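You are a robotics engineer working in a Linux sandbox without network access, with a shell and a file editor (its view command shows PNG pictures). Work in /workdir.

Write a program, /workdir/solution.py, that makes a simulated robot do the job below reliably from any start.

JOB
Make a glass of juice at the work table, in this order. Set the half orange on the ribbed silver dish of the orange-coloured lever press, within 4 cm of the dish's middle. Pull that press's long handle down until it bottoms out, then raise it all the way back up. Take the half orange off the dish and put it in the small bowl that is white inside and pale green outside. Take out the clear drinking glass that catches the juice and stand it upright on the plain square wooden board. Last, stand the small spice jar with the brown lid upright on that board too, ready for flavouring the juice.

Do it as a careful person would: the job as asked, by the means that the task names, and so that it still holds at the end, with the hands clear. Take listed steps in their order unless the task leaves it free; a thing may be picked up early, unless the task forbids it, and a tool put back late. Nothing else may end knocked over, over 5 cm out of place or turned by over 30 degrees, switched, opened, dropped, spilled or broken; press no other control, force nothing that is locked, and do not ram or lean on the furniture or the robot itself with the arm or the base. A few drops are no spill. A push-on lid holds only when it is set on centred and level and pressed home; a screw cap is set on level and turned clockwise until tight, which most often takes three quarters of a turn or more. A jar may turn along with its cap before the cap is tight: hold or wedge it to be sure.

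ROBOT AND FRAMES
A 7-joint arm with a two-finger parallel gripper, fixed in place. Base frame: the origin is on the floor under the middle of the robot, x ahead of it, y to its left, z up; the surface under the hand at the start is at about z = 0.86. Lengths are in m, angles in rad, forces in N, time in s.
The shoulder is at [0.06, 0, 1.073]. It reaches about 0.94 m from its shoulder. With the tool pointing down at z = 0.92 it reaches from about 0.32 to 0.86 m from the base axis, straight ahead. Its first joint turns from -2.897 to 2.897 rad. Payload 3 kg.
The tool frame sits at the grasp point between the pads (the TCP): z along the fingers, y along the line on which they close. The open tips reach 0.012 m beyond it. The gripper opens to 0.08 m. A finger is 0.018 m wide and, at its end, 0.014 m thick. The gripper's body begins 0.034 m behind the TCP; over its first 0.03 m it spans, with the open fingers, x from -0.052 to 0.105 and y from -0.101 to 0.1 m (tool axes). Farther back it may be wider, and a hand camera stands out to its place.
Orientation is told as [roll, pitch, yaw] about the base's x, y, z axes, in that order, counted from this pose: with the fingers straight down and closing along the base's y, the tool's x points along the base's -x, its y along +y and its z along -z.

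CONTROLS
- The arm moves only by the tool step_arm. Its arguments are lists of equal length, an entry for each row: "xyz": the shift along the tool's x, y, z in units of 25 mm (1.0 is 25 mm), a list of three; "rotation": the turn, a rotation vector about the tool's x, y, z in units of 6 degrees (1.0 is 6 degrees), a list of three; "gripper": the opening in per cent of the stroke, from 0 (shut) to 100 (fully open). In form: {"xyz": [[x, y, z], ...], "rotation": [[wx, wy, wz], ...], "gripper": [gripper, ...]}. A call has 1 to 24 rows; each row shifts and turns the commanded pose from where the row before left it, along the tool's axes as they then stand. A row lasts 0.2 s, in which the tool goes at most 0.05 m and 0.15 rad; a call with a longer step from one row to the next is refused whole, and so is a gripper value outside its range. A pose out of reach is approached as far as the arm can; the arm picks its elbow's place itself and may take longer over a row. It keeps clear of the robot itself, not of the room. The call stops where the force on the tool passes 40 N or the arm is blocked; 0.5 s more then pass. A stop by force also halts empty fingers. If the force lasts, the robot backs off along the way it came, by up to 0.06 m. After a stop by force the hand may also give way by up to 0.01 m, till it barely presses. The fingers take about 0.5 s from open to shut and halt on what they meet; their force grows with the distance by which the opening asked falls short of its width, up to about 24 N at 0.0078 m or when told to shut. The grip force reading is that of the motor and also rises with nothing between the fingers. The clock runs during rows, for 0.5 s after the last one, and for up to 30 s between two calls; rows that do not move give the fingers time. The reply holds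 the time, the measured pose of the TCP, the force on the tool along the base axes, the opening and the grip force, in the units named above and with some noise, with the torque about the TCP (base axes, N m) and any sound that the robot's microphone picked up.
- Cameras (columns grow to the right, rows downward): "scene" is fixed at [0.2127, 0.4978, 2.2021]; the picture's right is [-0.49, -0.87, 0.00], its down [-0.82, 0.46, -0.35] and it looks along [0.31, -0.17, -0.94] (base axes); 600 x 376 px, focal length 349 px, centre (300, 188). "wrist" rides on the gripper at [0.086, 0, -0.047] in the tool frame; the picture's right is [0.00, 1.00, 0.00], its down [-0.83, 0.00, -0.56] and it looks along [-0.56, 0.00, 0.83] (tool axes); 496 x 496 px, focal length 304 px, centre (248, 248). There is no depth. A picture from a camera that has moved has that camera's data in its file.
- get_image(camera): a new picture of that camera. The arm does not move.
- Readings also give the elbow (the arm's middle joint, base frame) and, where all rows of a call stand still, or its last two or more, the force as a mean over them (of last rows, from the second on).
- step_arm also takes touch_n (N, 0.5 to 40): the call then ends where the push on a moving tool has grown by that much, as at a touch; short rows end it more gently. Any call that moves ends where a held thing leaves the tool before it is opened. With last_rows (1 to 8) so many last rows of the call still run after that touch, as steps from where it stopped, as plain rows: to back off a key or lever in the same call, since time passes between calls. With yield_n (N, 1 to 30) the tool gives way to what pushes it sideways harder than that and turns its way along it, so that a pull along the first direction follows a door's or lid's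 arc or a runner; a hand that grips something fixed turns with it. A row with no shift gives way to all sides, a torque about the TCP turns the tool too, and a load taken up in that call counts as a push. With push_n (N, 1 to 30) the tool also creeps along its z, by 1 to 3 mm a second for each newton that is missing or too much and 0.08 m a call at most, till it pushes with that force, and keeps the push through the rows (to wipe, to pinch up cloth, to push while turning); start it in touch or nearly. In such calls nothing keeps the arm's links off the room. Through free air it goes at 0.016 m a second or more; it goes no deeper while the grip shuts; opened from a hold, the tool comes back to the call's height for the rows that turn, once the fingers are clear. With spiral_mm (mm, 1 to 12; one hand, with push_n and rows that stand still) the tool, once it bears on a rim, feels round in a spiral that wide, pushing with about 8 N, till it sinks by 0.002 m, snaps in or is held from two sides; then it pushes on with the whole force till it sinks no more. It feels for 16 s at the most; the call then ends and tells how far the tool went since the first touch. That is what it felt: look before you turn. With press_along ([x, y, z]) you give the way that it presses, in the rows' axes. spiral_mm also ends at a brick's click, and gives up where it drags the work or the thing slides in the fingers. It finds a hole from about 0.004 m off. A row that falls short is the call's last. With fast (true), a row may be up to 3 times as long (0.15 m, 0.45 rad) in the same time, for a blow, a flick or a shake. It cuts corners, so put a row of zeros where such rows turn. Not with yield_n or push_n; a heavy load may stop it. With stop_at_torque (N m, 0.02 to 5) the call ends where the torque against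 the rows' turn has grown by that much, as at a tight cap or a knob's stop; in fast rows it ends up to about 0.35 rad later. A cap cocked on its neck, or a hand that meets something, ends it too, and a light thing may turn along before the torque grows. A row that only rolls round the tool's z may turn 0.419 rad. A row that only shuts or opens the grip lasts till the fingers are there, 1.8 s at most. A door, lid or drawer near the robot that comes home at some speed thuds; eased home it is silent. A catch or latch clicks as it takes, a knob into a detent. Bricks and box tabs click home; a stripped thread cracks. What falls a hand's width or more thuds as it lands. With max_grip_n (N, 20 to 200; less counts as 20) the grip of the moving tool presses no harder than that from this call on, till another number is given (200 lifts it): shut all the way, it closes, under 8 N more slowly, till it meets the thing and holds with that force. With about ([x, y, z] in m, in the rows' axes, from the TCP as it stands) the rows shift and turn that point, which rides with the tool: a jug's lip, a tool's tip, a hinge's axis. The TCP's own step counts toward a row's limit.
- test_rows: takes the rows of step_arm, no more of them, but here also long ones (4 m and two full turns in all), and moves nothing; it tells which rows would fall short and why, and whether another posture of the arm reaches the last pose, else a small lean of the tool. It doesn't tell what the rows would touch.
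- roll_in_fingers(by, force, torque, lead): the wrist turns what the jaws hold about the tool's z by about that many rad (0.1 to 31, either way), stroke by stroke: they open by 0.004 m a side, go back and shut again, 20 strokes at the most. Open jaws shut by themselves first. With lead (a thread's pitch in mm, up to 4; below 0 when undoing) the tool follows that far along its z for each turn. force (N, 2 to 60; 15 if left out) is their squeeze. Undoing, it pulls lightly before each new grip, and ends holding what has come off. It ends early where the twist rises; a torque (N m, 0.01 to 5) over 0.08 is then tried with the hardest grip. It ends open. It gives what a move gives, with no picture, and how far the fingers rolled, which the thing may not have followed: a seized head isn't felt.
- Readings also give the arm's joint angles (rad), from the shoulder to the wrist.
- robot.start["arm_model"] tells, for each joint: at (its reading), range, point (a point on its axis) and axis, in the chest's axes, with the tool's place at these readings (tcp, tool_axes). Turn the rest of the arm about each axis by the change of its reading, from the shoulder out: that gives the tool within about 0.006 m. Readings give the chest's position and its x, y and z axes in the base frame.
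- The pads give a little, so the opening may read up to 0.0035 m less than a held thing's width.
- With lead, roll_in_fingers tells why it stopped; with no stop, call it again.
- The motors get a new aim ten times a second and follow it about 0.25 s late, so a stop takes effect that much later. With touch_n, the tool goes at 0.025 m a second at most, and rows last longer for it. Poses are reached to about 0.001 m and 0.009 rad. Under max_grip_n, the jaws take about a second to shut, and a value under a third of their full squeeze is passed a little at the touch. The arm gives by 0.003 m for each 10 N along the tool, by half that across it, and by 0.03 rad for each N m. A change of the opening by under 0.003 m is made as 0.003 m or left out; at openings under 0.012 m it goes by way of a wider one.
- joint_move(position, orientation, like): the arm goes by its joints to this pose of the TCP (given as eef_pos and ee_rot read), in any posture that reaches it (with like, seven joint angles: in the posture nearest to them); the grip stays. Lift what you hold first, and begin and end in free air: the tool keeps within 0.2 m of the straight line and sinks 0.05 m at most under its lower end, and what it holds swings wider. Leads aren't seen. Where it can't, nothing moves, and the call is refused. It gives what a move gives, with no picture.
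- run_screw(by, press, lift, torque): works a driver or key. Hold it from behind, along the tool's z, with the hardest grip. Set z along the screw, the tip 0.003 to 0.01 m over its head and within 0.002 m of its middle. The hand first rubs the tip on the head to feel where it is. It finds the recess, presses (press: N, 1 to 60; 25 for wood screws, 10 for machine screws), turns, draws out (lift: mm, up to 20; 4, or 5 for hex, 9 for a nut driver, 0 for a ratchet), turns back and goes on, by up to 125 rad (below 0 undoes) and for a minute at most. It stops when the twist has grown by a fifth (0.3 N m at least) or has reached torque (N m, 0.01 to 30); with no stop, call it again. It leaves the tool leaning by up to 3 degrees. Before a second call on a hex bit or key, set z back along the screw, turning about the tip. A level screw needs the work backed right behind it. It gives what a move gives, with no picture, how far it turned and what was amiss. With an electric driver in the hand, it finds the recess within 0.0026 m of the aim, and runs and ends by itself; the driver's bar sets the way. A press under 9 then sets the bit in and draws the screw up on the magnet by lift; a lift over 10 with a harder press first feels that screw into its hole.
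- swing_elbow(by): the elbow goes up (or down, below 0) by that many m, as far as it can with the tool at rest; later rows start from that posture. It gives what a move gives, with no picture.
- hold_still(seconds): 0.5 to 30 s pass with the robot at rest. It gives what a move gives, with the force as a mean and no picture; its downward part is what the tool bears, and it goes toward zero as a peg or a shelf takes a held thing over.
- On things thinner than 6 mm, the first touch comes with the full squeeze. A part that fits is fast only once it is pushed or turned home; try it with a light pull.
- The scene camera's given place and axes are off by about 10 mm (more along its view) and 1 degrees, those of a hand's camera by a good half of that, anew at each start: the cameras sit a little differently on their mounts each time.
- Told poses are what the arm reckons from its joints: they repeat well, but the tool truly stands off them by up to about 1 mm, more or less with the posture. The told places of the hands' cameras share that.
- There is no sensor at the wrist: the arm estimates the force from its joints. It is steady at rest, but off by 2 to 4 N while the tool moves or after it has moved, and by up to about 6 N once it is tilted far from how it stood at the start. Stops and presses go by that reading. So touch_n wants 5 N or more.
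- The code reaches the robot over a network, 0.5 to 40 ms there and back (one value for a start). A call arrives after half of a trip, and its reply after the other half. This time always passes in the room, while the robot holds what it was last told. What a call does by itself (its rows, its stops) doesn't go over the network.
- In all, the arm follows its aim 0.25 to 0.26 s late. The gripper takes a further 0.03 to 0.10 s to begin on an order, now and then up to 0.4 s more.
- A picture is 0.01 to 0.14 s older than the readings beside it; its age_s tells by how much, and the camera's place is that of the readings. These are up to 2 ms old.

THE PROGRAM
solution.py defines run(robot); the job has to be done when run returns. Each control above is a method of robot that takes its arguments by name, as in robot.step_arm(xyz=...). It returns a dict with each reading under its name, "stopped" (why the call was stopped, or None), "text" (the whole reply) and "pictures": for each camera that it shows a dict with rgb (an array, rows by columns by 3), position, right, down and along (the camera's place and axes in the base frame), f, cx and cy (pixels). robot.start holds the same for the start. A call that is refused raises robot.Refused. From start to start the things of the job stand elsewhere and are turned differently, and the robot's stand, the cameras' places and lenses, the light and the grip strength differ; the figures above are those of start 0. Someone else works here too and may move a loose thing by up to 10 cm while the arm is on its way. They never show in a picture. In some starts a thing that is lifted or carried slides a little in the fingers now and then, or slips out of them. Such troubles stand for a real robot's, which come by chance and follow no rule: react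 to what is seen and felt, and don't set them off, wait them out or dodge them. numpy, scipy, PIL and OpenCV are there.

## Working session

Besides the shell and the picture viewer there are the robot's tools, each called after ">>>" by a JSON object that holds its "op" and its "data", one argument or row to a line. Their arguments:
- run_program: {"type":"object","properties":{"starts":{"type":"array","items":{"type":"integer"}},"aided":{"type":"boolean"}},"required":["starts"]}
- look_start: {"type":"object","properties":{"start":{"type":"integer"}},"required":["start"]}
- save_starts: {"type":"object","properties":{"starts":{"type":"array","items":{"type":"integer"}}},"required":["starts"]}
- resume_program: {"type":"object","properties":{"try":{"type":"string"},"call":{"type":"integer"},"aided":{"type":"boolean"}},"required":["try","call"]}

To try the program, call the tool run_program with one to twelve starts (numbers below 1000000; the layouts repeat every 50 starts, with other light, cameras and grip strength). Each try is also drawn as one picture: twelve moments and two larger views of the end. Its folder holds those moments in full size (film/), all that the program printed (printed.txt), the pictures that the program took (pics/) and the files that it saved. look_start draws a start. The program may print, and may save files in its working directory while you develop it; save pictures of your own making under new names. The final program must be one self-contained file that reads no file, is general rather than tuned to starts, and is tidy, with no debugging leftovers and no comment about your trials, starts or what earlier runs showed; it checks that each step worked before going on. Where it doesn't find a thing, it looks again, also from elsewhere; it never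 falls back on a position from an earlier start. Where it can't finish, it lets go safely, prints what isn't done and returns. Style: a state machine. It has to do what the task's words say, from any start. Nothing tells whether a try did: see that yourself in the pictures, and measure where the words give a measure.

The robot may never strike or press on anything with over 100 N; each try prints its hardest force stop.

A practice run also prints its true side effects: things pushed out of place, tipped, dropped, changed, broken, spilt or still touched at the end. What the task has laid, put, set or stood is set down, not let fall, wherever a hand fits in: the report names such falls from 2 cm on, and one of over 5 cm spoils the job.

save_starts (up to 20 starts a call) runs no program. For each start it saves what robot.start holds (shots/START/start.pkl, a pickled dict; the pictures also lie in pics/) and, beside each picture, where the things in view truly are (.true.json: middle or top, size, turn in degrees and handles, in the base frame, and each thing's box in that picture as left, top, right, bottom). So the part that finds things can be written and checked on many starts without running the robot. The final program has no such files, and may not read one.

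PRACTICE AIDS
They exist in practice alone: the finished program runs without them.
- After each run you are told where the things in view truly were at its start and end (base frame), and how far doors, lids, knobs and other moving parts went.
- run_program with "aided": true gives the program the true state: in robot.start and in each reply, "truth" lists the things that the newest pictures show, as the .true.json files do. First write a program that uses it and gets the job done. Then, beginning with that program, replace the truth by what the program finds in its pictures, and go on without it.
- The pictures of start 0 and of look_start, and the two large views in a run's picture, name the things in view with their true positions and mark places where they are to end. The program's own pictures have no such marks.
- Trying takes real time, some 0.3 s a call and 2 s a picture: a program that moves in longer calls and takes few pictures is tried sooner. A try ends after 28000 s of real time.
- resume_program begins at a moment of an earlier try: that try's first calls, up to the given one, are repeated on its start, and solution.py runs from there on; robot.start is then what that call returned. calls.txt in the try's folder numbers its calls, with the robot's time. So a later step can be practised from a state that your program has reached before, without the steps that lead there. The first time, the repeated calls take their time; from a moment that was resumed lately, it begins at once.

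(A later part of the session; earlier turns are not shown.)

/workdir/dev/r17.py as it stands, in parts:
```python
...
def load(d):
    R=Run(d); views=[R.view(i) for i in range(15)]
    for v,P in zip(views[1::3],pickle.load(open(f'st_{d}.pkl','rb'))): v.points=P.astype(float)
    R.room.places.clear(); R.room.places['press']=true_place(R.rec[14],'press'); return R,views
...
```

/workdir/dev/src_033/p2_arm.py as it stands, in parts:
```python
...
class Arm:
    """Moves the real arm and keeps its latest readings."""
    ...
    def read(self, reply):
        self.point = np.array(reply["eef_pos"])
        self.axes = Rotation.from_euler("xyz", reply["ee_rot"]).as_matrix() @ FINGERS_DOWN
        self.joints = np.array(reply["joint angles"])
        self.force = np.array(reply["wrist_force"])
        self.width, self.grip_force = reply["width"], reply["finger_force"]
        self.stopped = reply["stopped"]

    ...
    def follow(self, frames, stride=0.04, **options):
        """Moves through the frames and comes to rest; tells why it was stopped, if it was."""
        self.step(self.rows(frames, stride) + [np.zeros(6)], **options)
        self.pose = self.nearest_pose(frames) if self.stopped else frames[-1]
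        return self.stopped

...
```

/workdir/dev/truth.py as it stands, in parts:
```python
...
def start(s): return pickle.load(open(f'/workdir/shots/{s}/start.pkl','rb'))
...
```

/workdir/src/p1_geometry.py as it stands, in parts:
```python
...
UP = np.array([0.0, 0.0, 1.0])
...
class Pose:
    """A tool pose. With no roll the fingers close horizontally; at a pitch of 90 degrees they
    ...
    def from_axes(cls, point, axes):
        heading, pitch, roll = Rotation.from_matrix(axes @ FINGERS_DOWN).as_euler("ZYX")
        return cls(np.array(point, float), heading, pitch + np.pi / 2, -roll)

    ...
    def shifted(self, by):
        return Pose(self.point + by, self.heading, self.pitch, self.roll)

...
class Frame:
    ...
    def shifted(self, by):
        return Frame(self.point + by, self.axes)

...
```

```bash
cd /workdir && cat > dev/l5.py <<'E'
import sys,pickle,numpy as np
np.set_printoptions(precision=3,suppress=True,linewidth=200)
d,t0,t1=sys.argv[1],float(sys.argv[2]),float(sys.argv[3]); keys=sys.argv[4:]
L=pickle.load(open(f'/workdir/runs/{d}/log.pkl','rb'))[0]
for t,st,p,f,w,g,stop,q,tr in L:
    if t0<=t<=t1: print(round(t,1),st,p,f,w,g,(stop or '')[:30],[(np.array(tr[k][0]),tr[k][1]) for k in keys if k in tr and tr[k][0]])
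E
python dev/l5.py 035_start20 50 100 'orange half' 'juice glass' 'citrus press lever'; echo; python dev/l5.py 035_start9 250 295 'spice jar' 'juice glass'
```

```text
52.4 take_orange [0.226 0.265 1.346] [ 1.2  0.5 -2. ] 0.0801 0.1  [(array([0.317, 0.091, 0.878]), 0), (array([0.605, 0.18 , 0.924]), 0), (array([0.726, 0.18 , 1.212]), None)]
57.7 take_orange [0.289 0.137 1.067] [-0.5 -0.2 -1.3] 0.0801 0.0  [(array([0.317, 0.091, 0.878]), 0), (array([0.605, 0.18 , 0.924]), 0), (array([0.726, 0.18 , 1.212]), None)]
60.5 take_orange [0.317 0.09  0.956] [ 1.2  1.5 -1. ] 0.0801 0.0  [(array([0.317, 0.091, 0.878]), 0), (array([0.605, 0.18 , 0.924]), 0), (array([0.726, 0.18 , 1.212]), None)]
61.7 take_orange [0.317 0.091 0.915] [-0.7 -0.7 -2. ] 0.0801 0.0  [(array([0.317, 0.091, 0.878]), 0), (array([0.605, 0.18 , 0.924]), 0), (array([0.726, 0.18 , 1.212]), None)]
64.5 take_orange [0.316 0.091 0.875] [-0.5  0.8 -2.2] 0.0801 0.0  [(array([0.317, 0.091, 0.878]), 0), (array([0.605, 0.18 , 0.924]), 0), (array([0.726, 0.18 , 1.212]), None)]
66.5 take_orange [0.316 0.091 0.875] [-0.4  0.8 -1.8] 0.068 16.9  [(array([0.316, 0.092, 0.879]), 0), (array([0.605, 0.18 , 0.924]), 0), (array([0.726, 0.18 , 1.212]), None)]
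67.2 take_orange [0.316 0.09  0.878] [ 0.1  1.9 -4. ] 0.068 16.9  [(array([0.316, 0.091, 0.881]), 0), (array([0.605, 0.18 , 0.924]), 0), (array([0.726, 0.18 , 1.212]), None)]
68.2 load_press [0.316 0.09  0.878] [ 0.1  1.9 -4. ] 0.068 17.1  [(array([0.316, 0.091, 0.881]), 0), (array([0.605, 0.18 , 0.924]), 0), (array([0.726, 0.18 , 1.212]), None)]
74.0 load_press [0.606 0.179 1.072] [-2.9  1.  -2.7] 0.0647 19.1  [(array([0.602, 0.18 , 1.052]), 128), (array([0.605, 0.18 , 0.924]), 0), (array([0.777, 0.202, 1.212]), None)]
74.8 load_press [0.606 0.179 1.072] [-3.   1.  -2.8] 0.0647 18.8  [(array([0.602, 0.18 , 1.052]), 128), (array([0.605, 0.18 , 0.924]), 0), (array([0.777, 0.202, 1.212]), None)]
76.2 load_press [0.605 0.179 1.067] [-2.9  1.6  4.4] 0.0636 19.3  [(array([0.597, 0.18 , 1.047]), 138), (array([0.605, 0.18 , 0.924]), 0), (array([0.777, 0.202, 1.212]), None)]
77.6 load_press [0.605 0.179 1.066] [-0.1  1.5 -2.7] 0.0636 18.7 stopped in row 4: the force on [(array([0.596, 0.179, 1.047]), 139), (array([0.605, 0.18 , 0.924]), 0), (array([0.777, 0.202, 1.212]), None)]
78.8 load_press [0.606 0.179 1.066] [-1.6  1.2 -1.7] 0.0801 0.1  [(array([0.469, 0.13 , 0.888]), 15), (array([0.605, 0.18 , 0.924]), 0), (array([0.777, 0.202, 1.212]), None)]
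81.3 load_press [0.485 0.179 1.082] [ 0.1 -0.3 -2. ] 0.0801 0.0  [(array([0.469, 0.13 , 0.888]), 15), (array([0.605, 0.18 , 0.924]), 0), (array([0.777, 0.202, 1.212]), None)]
85.1 load_press [0.456 0.18  1.17 ] [ 0.2  1.8 -0.2] 0.0801 0.1  [(array([0.469, 0.13 , 0.888]), 15), (array([0.605, 0.18 , 0.924]), 0), (array([0.777, 0.202, 1.212]), None)]
86.5 load_press [0.456 0.179 1.17 ] [-1.1  1.1 -2.1] 0.0801 0.0  [(array([0.469, 0.13 , 0.888]), 15), (array([0.605, 0.18 , 0.924]), 0), (array([0.777, 0.202, 1.212]), None)]
87.7 recover [0.456 0.179 1.17 ] [-1.   1.1 -2. ] 0.0801 0.0  [(array([0.469, 0.13 , 0.888]), 15), (array([0.655, 0.205, 0.924]), 0), (array([0.777, 0.202, 1.212]), None)]
93.6 search [0.574 0.23  1.211] [-1.3  0.2 -2.7] 0.0801 0.1  [(array([0.469, 0.13 , 0.888]), 15), (array([0.655, 0.205, 0.924]), 0), (array([0.777, 0.202, 1.212]), None)]
95.4 search [0.597 0.239 1.211] [-0.6  1.4 -2.6] 0.0801 0.0  [(array([0.469, 0.13 , 0.888]), 15), (array([0.655, 0.205, 0.924]), 0), (array([0.777, 0.202, 1.212]), None)]
96.1 search [0.597 0.239 1.211] [-0.7  1.4 -2.5] 0.0801 0.0  [(array([0.469, 0.13 , 0.888]), 15), (array([0.655, 0.205, 0.924]), 0), (array([0.777, 0.202, 1.212]), None)]
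97.3 search [0.575 0.195 1.21 ] [-0.8  1.5 -2.5] 0.0801 0.1  [(array([0.469, 0.13 , 0.888]), 15), (array([0.655, 0.205, 0.924]), 0), (array([0.777, 0.202, 1.212]), None)]
98.5 search [0.53  0.217 1.211] [ 1.2  0.2 -1.8] 0.0801 0.1  [(array([0.469, 0.13 , 0.888]), 15), (array([0.655, 0.205, 0.924]), 0), (array([0.777, 0.202, 1.212]), None)]

255.5 take_jar [0.313 0.371 1.014] [-1.9  0.6 -1.1] 0.08 0.0  [(array([0.349, 0.144, 0.903]), 0), (array([0.39 , 0.738, 0.92 ]), 0)]
258.6 take_jar [0.349 0.144 1.006] [0.8 2.  1.5] 0.08 0.1  [(array([0.349, 0.144, 0.903]), 0), (array([0.39 , 0.738, 0.92 ]), 0)]
260.0 take_jar [0.35  0.145 0.965] [0.5 2.3 1.8] 0.08 0.1  [(array([0.349, 0.144, 0.903]), 0), (array([0.39 , 0.738, 0.92 ]), 0)]
262.8 take_jar [0.349 0.144 0.915] [-0.8  0.7  2.3] 0.08 0.1  [(array([0.349, 0.144, 0.903]), 0), (array([0.39 , 0.738, 0.92 ]), 0)]
264.1 take_jar [0.349 0.144 0.915] [-0.8  0.6  2.3] 0.0428 28.7  [(array([0.349, 0.144, 0.903]), 0), (array([0.39 , 0.738, 0.92 ]), 0)]
266.0 take_jar [0.349 0.143 1.004] [-1.7  2.8 -2.2] 0.0357 27.8  [(array([0.35 , 0.147, 0.951]), 4), (array([0.39 , 0.738, 0.92 ]), 0)]
272.1 stand_jar [0.401 0.518 1.018] [0.4 0.2 0. ] 0.0357 28.0  [(array([0.403, 0.522, 0.964]), 5), (array([0.39 , 0.738, 0.92 ]), 0)]
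275.0 stand_jar [0.324 0.694 1.018] [ 0.1 -0.8 -2. ] 0.0357 27.7  [(array([0.327, 0.697, 0.964]), 4), (array([0.39 , 0.738, 0.92 ]), 0)]
276.6 stand_jar [0.325 0.694 0.97 ] [-1.2  1.1 12.8] 0.0357 27.0  [(array([0.327, 0.696, 0.916]), 4), (array([0.39 , 0.738, 0.92 ]), 0)]
277.7 stand_jar [0.325 0.696 0.97 ] [-0.5  3.5  4. ] 0.0357 28.2 stopped in row 3: the force on [(array([0.327, 0.698, 0.916]), 4), (array([0.39 , 0.738, 0.92 ]), 0)]
279.4 recover [0.324 0.693 1.017] [-3.4 -0.6 -0.8] 0.0357 28.0  [(array([0.326, 0.695, 0.963]), 4), (array([0.39 , 0.738, 0.92 ]), 0)]
282.4 stand_jar [0.325 0.693 1.017] [-1.5  2.3  0.2] 0.0357 28.3  [(array([0.327, 0.696, 0.963]), 4), (array([0.39 , 0.738, 0.92 ]), 0)]
283.9 stand_jar [0.324 0.693 0.97 ] [-1.7  0.7 12.6] 0.0357 28.2  [(array([0.326, 0.696, 0.916]), 4), (array([0.39 , 0.738, 0.92 ]), 0)]
285.0 stand_jar [0.325 0.695 0.97 ] [-1.4  2.7  4.3] 0.0357 28.2 stopped in row 3: the force on [(array([0.327, 0.698, 0.916]), 4), (array([0.39 , 0.738, 0.92 ]), 0)]
286.7 recover [0.324 0.693 1.016] [ 0.5  2.4 -1.3] 0.0357 27.6  [(array([0.326, 0.695, 0.962]), 4), (array([0.39 , 0.738, 0.92 ]), 0)]
289.7 stand_jar [0.324 0.693 1.018] [ 1.3  0.3 -0.4] 0.0357 28.7  [(array([0.326, 0.696, 0.964]), 4), (array([0.39 , 0.738, 0.92 ]), 0)]
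291.2 stand_jar [0.325 0.693 0.97 ] [-2.2 -1.1 14.1] 0.0357 28.3  [(array([0.327, 0.695, 0.916]), 4), (array([0.39 , 0.738, 0.92 ]), 0)]
292.3 stand_jar [0.325 0.695 0.97 ] [-0.3  2.6  4.6] 0.0357 28.8 stopped in row 3: the force on [(array([0.327, 0.697, 0.916]), 4), (array([0.39 , 0.738, 0.92 ]), 0)]
294.0 recover [0.324 0.693 1.016] [-1.6  2.9 -2. ] 0.0357 28.6  [(array([0.326, 0.696, 0.962]), 4), (array([0.39 , 0.738, 0.92 ]), 0)]
```

View /workdir/runs/035_start9/film.png

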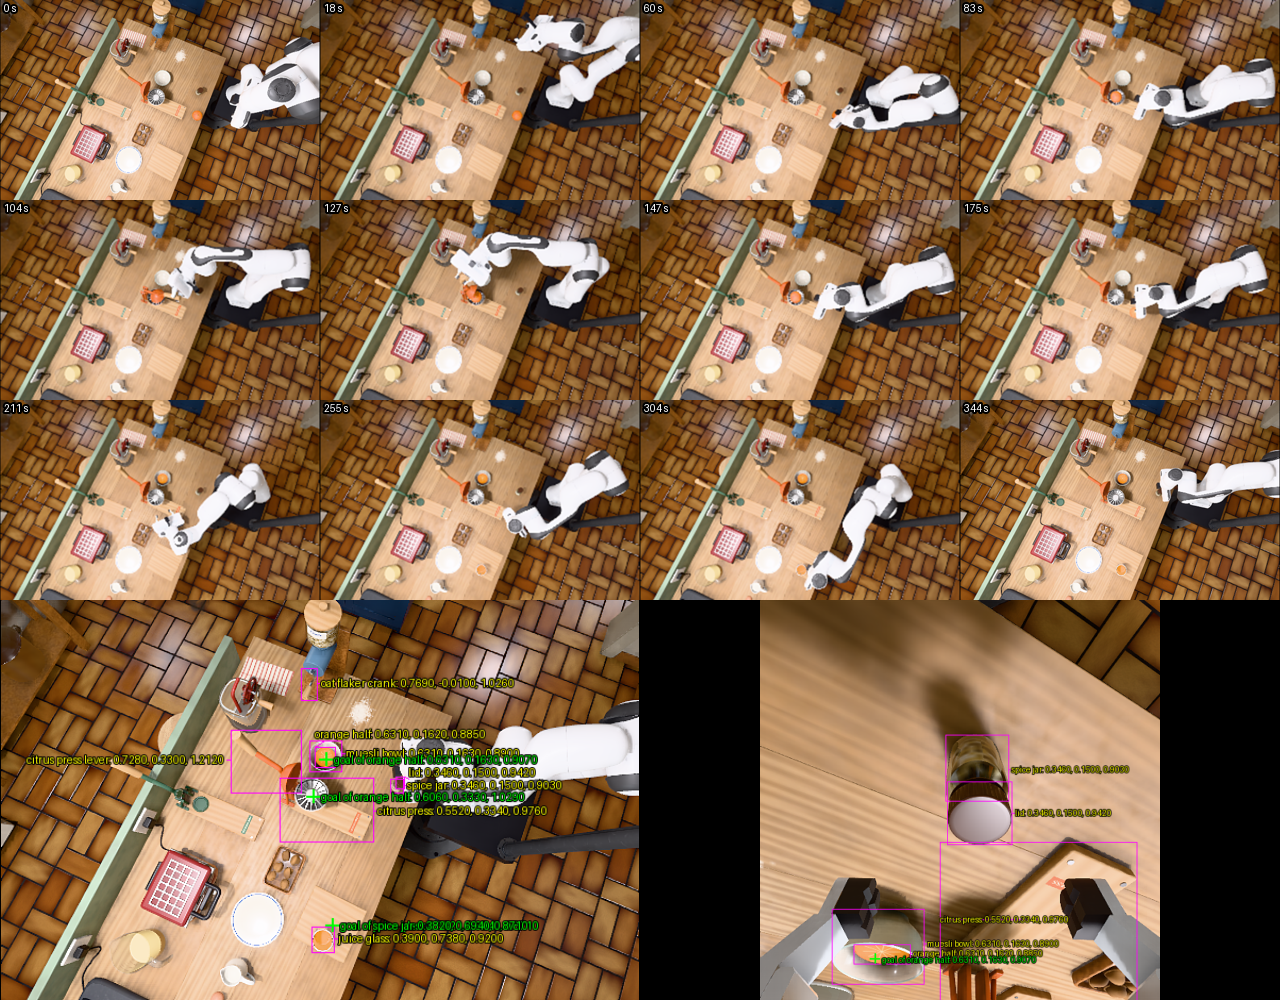

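```bash
cd /workdir && cat src/p2_arm.py; python - <<'E'
import pickle,numpy as np
np.set_printoptions(precision=3,suppress=True,linewidth=200)
L=pickle.load(open('/workdir/runs/035_start20/log.pkl','rb'))[0]
for t,st,p,f,w,g,stop,q,tr in L:
    if 50<=t<=76: print(round(t,1),st,p,q,stop)
E
```

```text
# ---------------------------------------------------------------------------------------------
# The arm: its shape, its reach and its motions
# ---------------------------------------------------------------------------------------------
NO_LOAD = np.zeros((0, 4))


class Trouble(Exception):
    """A step did not go as it should."""


class Blocked(Trouble):
    """The arm was stopped on its way."""


def hand_spheres(opening):
    """Spheres (x, y, z, radius) in the tool frame that cover the hand and the last link."""
    spheres = []
    for side in (-1, 1):
        spheres += [(0, side * (opening / 2 + 0.006), 0.003, 0.009),
                    (0, side * (opening / 2 + 0.012), -0.022, 0.013)]
    spheres += [(0, y, -0.054, 0.021) for y in np.linspace(-0.084, 0.084, 8)]
    spheres += [(0, y, -0.080, 0.030) for y in np.linspace(-0.072, 0.072, 5)]
    spheres += [(-0.036, 0, -0.060, 0.021), (0.090, 0, -0.064, 0.020), (0.055, 0, -0.080, 0.012),
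                (0, 0, -0.130, 0.047), (0, -0.065, -0.125, 0.027), (0, 0, -0.170, 0.047),
                (0, 0, -0.210, 0.053), (0, 0, -0.240, 0.050)]
    return np.array(spheres)


class ArmModel:
    """Kinematics for many postures at once, used to compare ways before taking one."""
    # Spheres on the forearm: along it from the wrist, along the wrist's axis, radius.
    FOREARM = np.array([(0, 0, 0.056), (0, 0.075, 0.056), (-0.10, 0.08, 0.04),
                        (-0.20, 0.02, 0.06), (-0.28, 0, 0.06)])

    def __init__(self, start):
        model, chest = start["arm_model"], np.array(start["chest position"])
        self.at = np.array(model["at"])
        self.low, self.high = np.array(model["range"]).T
        self.points, self.axes = np.array(model["point"]) + chest, unit(model["axis"])
        self.tcp = np.array(model["tcp"]) + chest
        self.tool = Rotation.from_matrix(np.array(model["tool_axes"]).T).as_matrix()

    def forward(self, joints):
        """Tool point, tool axes, and a point and the axis of each joint."""
        turn = np.broadcast_to(np.eye(3), (len(joints), 3, 3))
        shift = np.zeros((len(joints), 3))
        points, axes = [], []
        for point, axis, angle in zip(self.points, self.axes, (joints - self.at).T):
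            points.append(turn @ point + shift)
            axes.append(turn @ axis)
            turn = turn @ Rotation.from_rotvec(angle[:, None] * axis).as_matrix()
            shift = points[-1] - turn @ point
        return turn @ self.tcp + shift, turn @ self.tool, np.stack(points, 1), np.stack(axes, 1)

    def approach(self, joints, point, axes, rounds=6):
        """The postures nearest to the given ones for these tool poses, and what they miss by."""
        for _ in range(rounds):
            tcp, tool, pivots, hinges = self.forward(joints)
            twist = Rotation.from_matrix(axes @ tool.transpose(0, 2, 1)).as_rotvec()
            error = np.concatenate([point - tcp, 0.3 * twist], 1)
            effect = np.concatenate([np.cross(hinges, tcp[:, None] - pivots), 0.3 * hinges], 2)
            miss = np.linalg.norm(error, axis=1)
            normal = effect.transpose(0, 2, 1) @ effect
            normal += (1e-4 + 0.02 * miss)[:, None, None] * np.eye(6)
            step = (effect @ np.linalg.solve(normal, error[..., None]))[..., 0]
            joints = np.clip(joints + step, self.low, self.high)
        return joints, miss

    def spheres(self, joints, hand):
        """Centres and radii of the hand's spheres and of those that cover the forearm."""
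        tcp, tool, pivots, hinges = self.forward(joints)
        centres = tcp[:, None] + hand[:, :3] @ tool.transpose(0, 2, 1)
        forearm = pivots[:, 4, None] + self.FOREARM[:, :2] @ hinges[:, 4:6]
        return np.concatenate([centres, forearm], 1), np.r_[hand[:, 3], self.FOREARM[:, 2]]

    def slack(self, joints):
        """How far the postures are from a joint's limit or the stretched arm (rad)."""
        to_limit = np.minimum(joints - self.low, self.high - joints).min(1)
        return np.minimum(to_limit, joints[:, 3] - 0.55)


class Arm:
    """Moves the real arm and keeps its latest readings."""

    def __init__(self, robot):
        self.robot = robot
        self.model = ArmModel(robot.start)
        self.opening = STROKE
        self.load = NO_LOAD
        self.read(robot.start)
        self.pose = Pose.from_axes(self.point, self.axes)

    def read(self, reply):
        self.point = np.array(reply["eef_pos"])
        self.axes = Rotation.from_euler("xyz", reply["ee_rot"]).as_matrix() @ FINGERS_DOWN
        self.joints = np.array(reply["joint angles"])
        self.force = np.array(reply["wrist_force"])
        self.width, self.grip_force = reply["width"], reply["finger_force"]
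        self.stopped = reply["stopped"]

    def rows(self, frames, stride):
        """Rows of (shift, turn), in the controls' units, from the present pose through frames.
        The stride, the way made in one row, is a number or a function of the frame."""
        point, axes, rows = self.point, self.axes, []
        for frame in frames:
            length = stride(frame) if callable(stride) else stride
            shift = frame.point - point
            turn = Rotation.from_matrix(axes.T @ frame.axes).as_rotvec()
            count = int(max(np.linalg.norm(shift) / length,
                            np.linalg.norm(turn) / np.clip(5 * length, 0.02, 0.13)) + 0.95)
            for _ in range(count):
                rows.append(np.r_[axes.T @ shift / 0.025, turn / (6 * DEG)] / count)
                point, axes = point + shift / count, axes @ Rotation.from_rotvec(turn / count).as_matrix()
        return rows

    def step(self, rows, **options):
        """Runs rows until they end or the arm is stopped."""
        for first in range(0, len(rows), 24):
            part = np.array(rows[first:first + 24])
            self.read(self.robot.step_arm(xyz=part[:, :3].tolist(), rotation=part[:, 3:].tolist(),
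                                          gripper=[100 * self.opening / STROKE] * len(part),
                                          **options))
            if self.stopped:
                break

    def follow(self, frames, stride=0.04, **options):
        """Moves through the frames and comes to rest; tells why it was stopped, if it was."""
        self.step(self.rows(frames, stride) + [np.zeros(6)], **options)
        self.pose = self.nearest_pose(frames) if self.stopped else frames[-1]
        return self.stopped

    def nearest(self, frames):
        """The index of the frame that the arm is nearest to."""
        return int(np.argmin([np.linalg.norm(frame.point - self.point)
                              + 0.1 * np.linalg.norm(frame.axes - self.axes) for frame in frames]))

    def nearest_pose(self, frames):
        """Where the arm stands after a stop on its way through the frames."""
        way = [self.pose] + frames
        if not all(isinstance(frame, Pose) for frame in way):
            return Frame(self.point, self.axes)
        way = way[:1] + route(way, 20)
        pose = way[self.nearest(way)]
        return pose.shifted(self.point - pose.point)

    def holds_something(self):
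        return self.width > max(self.opening + 0.0007, 0.03) and self.grip_force > 2

    def travel(self, poses, **options):
        """Goes straight from pose to pose, turning the wrist the way that it can turn."""
        way = []
        for a, b in zip([self.pose] + poses, poses):
            if isinstance(a, Pose) and isinstance(b, Pose):
                turn = max(abs(unwound(b) - unwound(a)), abs(b.pitch - a.pitch))
                way += between(a, b, int(turn / (14 * DEG)) + 1)
            else:
                way.append(b)
        return self.follow(way, **options)

    def set_opening(self, opening, **options):
        self.opening = min(opening, STROKE)
        self.step([np.zeros(6)] * 2, **options)

    def rest(self, seconds):
        self.read(self.robot.hold_still(seconds=seconds))

    def raise_elbow(self):
        self.read(self.robot.swing_elbow(by=0.3))
52.4 take_orange [0.226 0.265 1.346] [ 0.592 -0.524  0.344  1.806 -0.042  2.061 -0.759] None
57.7 take_orange [0.289 0.137 1.067] [ 0.049 -1.148  0.548  2.885  0.356  1.257  0.935] None
60.5 take_orange [0.317 0.09  0.956] [-0.026 -0.749  0.646  2.983  0.115  0.935  1.859] None
61.7 take_orange [0.317 0.091 0.915] [-0.113 -0.641  0.771  3.019  0.169  0.777  1.876] None
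64.5 take_orange [0.316 0.091 0.875] [-0.349 -0.569  1.093  3.03   0.358  0.625  1.799] None
66.5 take_orange [0.316 0.091 0.875] [-0.347 -0.572  1.103  3.032  0.356  0.621  1.81 ] None
67.2 take_orange [0.316 0.09  0.878] [-0.339 -0.585  1.089  3.032  0.36   0.634  1.803] None
68.2 load_press [0.316 0.09  0.878] [-0.339 -0.585  1.089  3.032  0.36   0.634  1.801] None
74.0 load_press [0.606 0.179 1.072] [-0.414 -0.082  0.74   2.246 -0.098  0.627  0.405] None
74.8 load_press [0.606 0.179 1.072] [-0.414 -0.082  0.74   2.246 -0.098  0.627  0.405] None
```

```bash
cd /workdir && cat src/p1_geometry.py
```

```text
"""Makes a glass of juice with the lever press and sets glass and spice jar on the board."""
from collections import Counter
from copy import copy
from dataclasses import dataclass, replace
from itertools import product

import cv2
import numpy as np
from scipy.ndimage import distance_transform_edt, map_coordinates
from scipy.optimize import least_squares
from scipy.spatial import KDTree
from scipy.spatial.transform import Rotation

# ---------------------------------------------------------------------------------------------
# Sizes (m) and frames
# ---------------------------------------------------------------------------------------------
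DEG = np.pi / 180
UP = np.array([0.0, 0.0, 1.0])
TABLE = 0.86
ARM_AXIS = np.array([0.06, 0.0, 0.0])
FINGERS_DOWN = np.diag([-1.0, 1.0, -1.0])
STROKE = 0.08
CAMERA_IN_TOOL = np.array([0.086, 0.0, -0.047])
FINGER_MARKS = np.array([[0.009, -0.05, 0.01], [0.009, 0.05, 0.01]])  # on the open tips

ORANGE_RADIUS = 0.037
BOWL_RADIUS, BOWL_HEIGHT, BOWL_SEAT = 0.058, 0.061, TABLE + 0.021
JAR_RADIUS, JAR_HEIGHT = 0.022, 0.087
LID_RADIUS, LID_MIDDLE = 0.019, 0.081
GLASS_RADIUS, GLASS_HEIGHT = 0.034, 0.095
BOARD_HALF, BOARD_TOP = 0.0975, TABLE + 0.012
DISH_RADIUS, DISH_TOP = 0.055, TABLE + 0.169
PLINTH_TOP = TABLE + 0.016
HINGE = np.array([0.08, 0.0, 0.219])  # of the lever, from the press's foot under the dish


def unit(v):
    v = np.asarray(v, float)
    return v / np.linalg.norm(v, axis=-1, keepdims=True)


def at_height(point, z):
    return np.array([point[0], point[1], z])


def gap(a, b):
    """Horizontal distance between two points."""
    return float(np.hypot(a[0] - b[0], a[1] - b[1]))


def compass(heading):
    """Horizontal unit vector(s) for a heading."""
    heading = np.asarray(heading, float)
    return np.stack([np.cos(heading), np.sin(heading), np.zeros_like(heading)], -1)


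def bearing(point):
    """Heading of a point as seen from the arm's first joint."""
    return float(np.arctan2(point[1] - ARM_AXIS[1], point[0] - ARM_AXIS[0]))


def wrapped(angle, middle=0.0):
    return (angle - middle + np.pi) % (2 * np.pi) - np.pi + middle


@dataclass
class Pose:
    """A tool pose. With no roll the fingers close horizontally; at a pitch of 90 degrees they
    point straight down, and the hand camera trails behind the heading."""
    point: np.ndarray
    heading: float
    pitch: float
    roll: float = 0.0

    @staticmethod
    def stacked_axes(poses):
        angles = [(p.heading, p.pitch - np.pi / 2, -p.roll) for p in poses]
        return Rotation.from_euler("ZYX", angles).as_matrix() @ FINGERS_DOWN

    @property
    def axes(self):
        return self.stacked_axes([self])[0]

    @classmethod
    def from_axes(cls, point, axes):
        heading, pitch, roll = Rotation.from_matrix(axes @ FINGERS_DOWN).as_euler("ZYX")
        return cls(np.array(point, float), heading, pitch + np.pi / 2, -roll)

    @classmethod
    def for_camera(cls, place, heading, pitch):
        """The pose that brings the hand camera to the given place."""
        pose = cls(np.array(place, float), heading, pitch)
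        return pose.shifted(-pose.axes @ CAMERA_IN_TOOL)

    def shifted(self, by):
        return Pose(self.point + by, self.heading, self.pitch, self.roll)

    def at(self, z):
        return self.shifted((z - self.point[2]) * UP)

    def backed(self, distance):
        """Drawn back along the fingers."""
        return self.shifted(-distance * self.axes[:, 2])


@dataclass
class Frame:
    """A tool pose given by its axes."""
    point: np.ndarray
    axes: np.ndarray

    def shifted(self, by):
        return Frame(self.point + by, self.axes)

    def backed(self, distance):
        return self.shifted(-distance * self.axes[:, 2])


def unwound(pose):
    """The pose's heading, counted within the range through which the wrist can turn."""
    return wrapped(pose.heading, bearing(pose.point) + 45 * DEG)


def between(a, b, count):
    """Poses along the straight way from a to b, without a."""
    first, last = (np.r_[p.point, unwound(p), p.pitch, p.roll] for p in (a, b))
    return [Pose(v[:3], *v[3:]) for v in np.linspace(first, last, count + 1)[1:]]


def route(poses, count=6):
    """Poses along the straight ways through the given poses, without the first."""
    return [p for a, b in zip(poses, poses[1:]) for p in between(a, b, count)]


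@dataclass
class Place:
    """Where a thing stands: the middle of its foot, and how it is turned. A fallen half orange
    lies cut face up; a fallen jar has its lid over the point and its foot toward the heading."""
    point: np.ndarray
    heading: float = 0.0
    fallen: bool = False

    def kind(self, name):
        return f"fallen {name}" if self.fallen else name

    def local(self, ahead, left, z):
        """A point given by its offset from the thing, in the thing's own directions."""
        offset = ahead * compass(self.heading) + left * compass(self.heading + np.pi / 2)
        return at_height(self.point + offset, z)

    def holds(self, points):
        """Where the points of a thing that stands here are."""
        return self.point + Rotation.from_rotvec(self.heading * UP).apply(points)

    def covers(self, corners, points, margin=0.0):
        """Whether points lie over a rectangle of a thing that stands here."""
        offsets = Rotation.from_rotvec(-self.heading * UP).apply(points - self.point)[..., :2]
        return np.all((corners[0, :2] + margin < offsets) & (offsets < corners[-1, :2] - margin), -1)
```

```bash
cd /workdir && cp solution.py /tmp/sol_035.py && cat src/p1_geometry.py src/p2_arm.py > solution.py && cat >> solution.py <<'E'
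def run(robot):
    np.set_printoptions(precision=3,suppress=True,linewidth=200)
    print(robot.start.keys()); print(robot.start['text'][:900])
    a=Arm.__new__(Arm); a.robot=robot; a.opening=0; a.read(robot.start); a.pose=Pose.from_axes(a.point,a.axes)
    print(a.pose)
    for d in ([0,0,.04],[0.02,0.007,.04],[0.02,0.007,0],[0.01,0.003,0.02]):
        rows=np.array(a.rows([a.pose.shifted(np.array(d))],0.018))
        r=robot.test_rows(xyz=rows[:,:3].tolist(),rotation=rows[:,3:].tolist(),gripper=[0]*len(rows))
        print(d,{k:v for k,v in r.items() if k not in('pictures',)})
    r=robot.swing_elbow(by=0.3); print(r['text'][:600]); a.read(r)
    a.follow([a.pose.shifted(0.08*UP)],0.018); print(a.point,a.joints)
E
python -c "
import pickle;s=pickle.load(open('shots/20/start.pkl','rb'));print(s['arm_model']['range'])"
```

```text
[[-2.86234, 2.86234], [-1.72788, 1.72788], [-2.86234, 2.86234], [0.10472, 3.03687], [-2.86234, 2.86234], [-0.57596, 3.12414], [-3.64774, 2.07694]]
```

>>> {"op": "resume_program", "data": {
  "try": "035_start20",
  "call": 39
}}

```text
start 20: the program ran to its end; ended at 69 s after 6 calls; force stops 0; side effects: orange half is still touched; picture: runs/036_start20/film.png
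truly, at the start (base frame, m): orange half middle [0.317, 0.091, 0.878], turned -6.0 degrees; citrus press dish top [0.605, 0.18, 1.029], turned -90.0 degrees; citrus press lever middle [0.726, 0.18, 1.212], turned to -0.0 degrees (shut 0.0, open 106.0); muesli bowl middle [0.791, 0.091, 0.89], turned 180.0 degrees; juice glass middle [0.605, 0.18, 0.924], turned 90.0 degrees; fruit board top [0.336, 0.634, 0.871], turned 3.0 degrees; spice jar middle [0.298, -0.106, 0.903], turned -58.0 degrees
truly, at the end (base frame, m): orange half middle [0.316, 0.091, 0.881], turned -6.0 degrees; citrus press dish top [0.605, 0.18, 1.029], turned -90.0 degrees; citrus press lever middle [0.726, 0.18, 1.212], turned to -0.0 degrees (shut 0.0, open 106.0); muesli bowl middle [0.791, 0.091, 0.89], turned 180.0 degrees; fruit board top [0.336, 0.634, 0.871], turned 3.0 degrees; spice jar middle [0.298, -0.106, 0.903], turned -58.0 degrees; lid middle [0.298, -0.106, 0.942], turned -58.0 degrees; citrus press middle [0.55, 0.18, 0.976], turned -90.0 degrees; walnut middle [0.578, 0.396, 0.881], turned 90.0 degrees; walnut middle [0.614, 0.394, 0.877], turned 98.0 degrees; walnut middle [0.584, 0.444, 0.88], turned 91.0 degrees
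truly, parts that move: citrus press lever turns from 0 (shut) to 106 (open) degrees: -0 at the start, -0 to -0 on the way, -0 at the end; oat flaker crank turns from 0 (shut) to 360 (open) degrees: 0 at the start, 0 to 0 on the way, 0 at the end
dict_keys(['stopped', 'text', 't', 'eef_pos', 'ee_rot', 'wrist_force', 'ft_torque', 'width', 'finger_force', 'joint angles', 'elbow', 'out of reach, approached as far as the arm can', "joints allow a turn about the tool's z of", 'chest position', 'chest axes', 'pictures', 'arm_model'])
t: 67.2
eef_pos: [0.3158, 0.0901, 0.8775]
ee_rot: [0.005, -0.352, -1.494]
wrist_force: [0.1, 1.9, -4.0]
ft_torque: [-0.42, 0.04, 0.05]
width: 0.068
finger_force: 17.5
joint angles: [-0.339, -0.585, 1.089, 3.032, 0.36, 0.634, 1.803]
elbow: [-0.0501, 0.116, 1.3581]
out of reach, approached as far as the arm can: row 1 (row 1: the arm would meet the robot's body; short by 0.011 m and 0.0 rad)
joints allow a turn about the tool's z of: [0.0, -5.411]
chest position: [-0.0001, 0.0, 1.073]
chest axes: [[1.0, 0.0, 0.0], [0.0, 1.0, 0.0], [0.0, 0.0, 1.0]]
Pose(point=array([0.316, 0.09 , 0.877]), heading=np.float64(-1.4939999999999998), pitch=np.float64(1.2187963267948967), roll=np.float64(-0.0050000000000000044))
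[0, 0, 0.04] {'stopped': None, 'text': "would fall short: row 1, 2, 3 (row 1: the arm would meet the robot's body; short by 0.012 m and 0.0 rad; another posture of the arm reaches the last pose)", 'would fall short': "row 1, 2, 3 (row 1: the arm would meet the robot's body; short by 0.012 m and 0.0 rad; another posture of the arm reaches the last pose)"}
[0.02, 0.007, 0.04] {'stopped': None, 'text': 'every row is in reach', 'every row is in reach': ''}
[0.02, 0.007, 0] {'stopped': None, 'text': 'every row is in reach', 'every row is in reach': ''}
[0.01, 0.003, 0.02] {'stopped': None, 'text': "would fall short: row 1, 2 (row 1: the arm would meet the robot's body; short by 0.01 m and 0.0 rad; another posture of the arm reaches the last pose)", 'would fall short': "row 1, 2 (row 1: the arm would meet the robot's body; short by 0.01 m and 0.0 rad; another posture of the arm reaches the last pose)"}
t: 68.2
eef_pos: [0.3159, 0.0901, 0.8775]
ee_rot: [0.005, -0.352, -1.494]
wrist_force: [0.1, 1.9, -3.9]
ft_torque: [-0.43, 0.01, 0.01]
width: 0.068
finger_force: 16.5
joint angles: [-0.339, -0.585, 1.089, 3.032, 0.36, 0.634, 1.801]
elbow: [-0.0501, 0.116, 1.3581]
out of reach, approached as far as the arm can: row 1
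chest position: [-0.0001, 0.0, 1.073]
chest axes: [[1.0, 0.0, 0.0], [0.0, 1.0, 0.0], [0.0, 0.0, 1.0]]
[0.316 0.09  0.877] [-0.339 -0.585  1.089  3.032  0.36   0.634  1.801]
```

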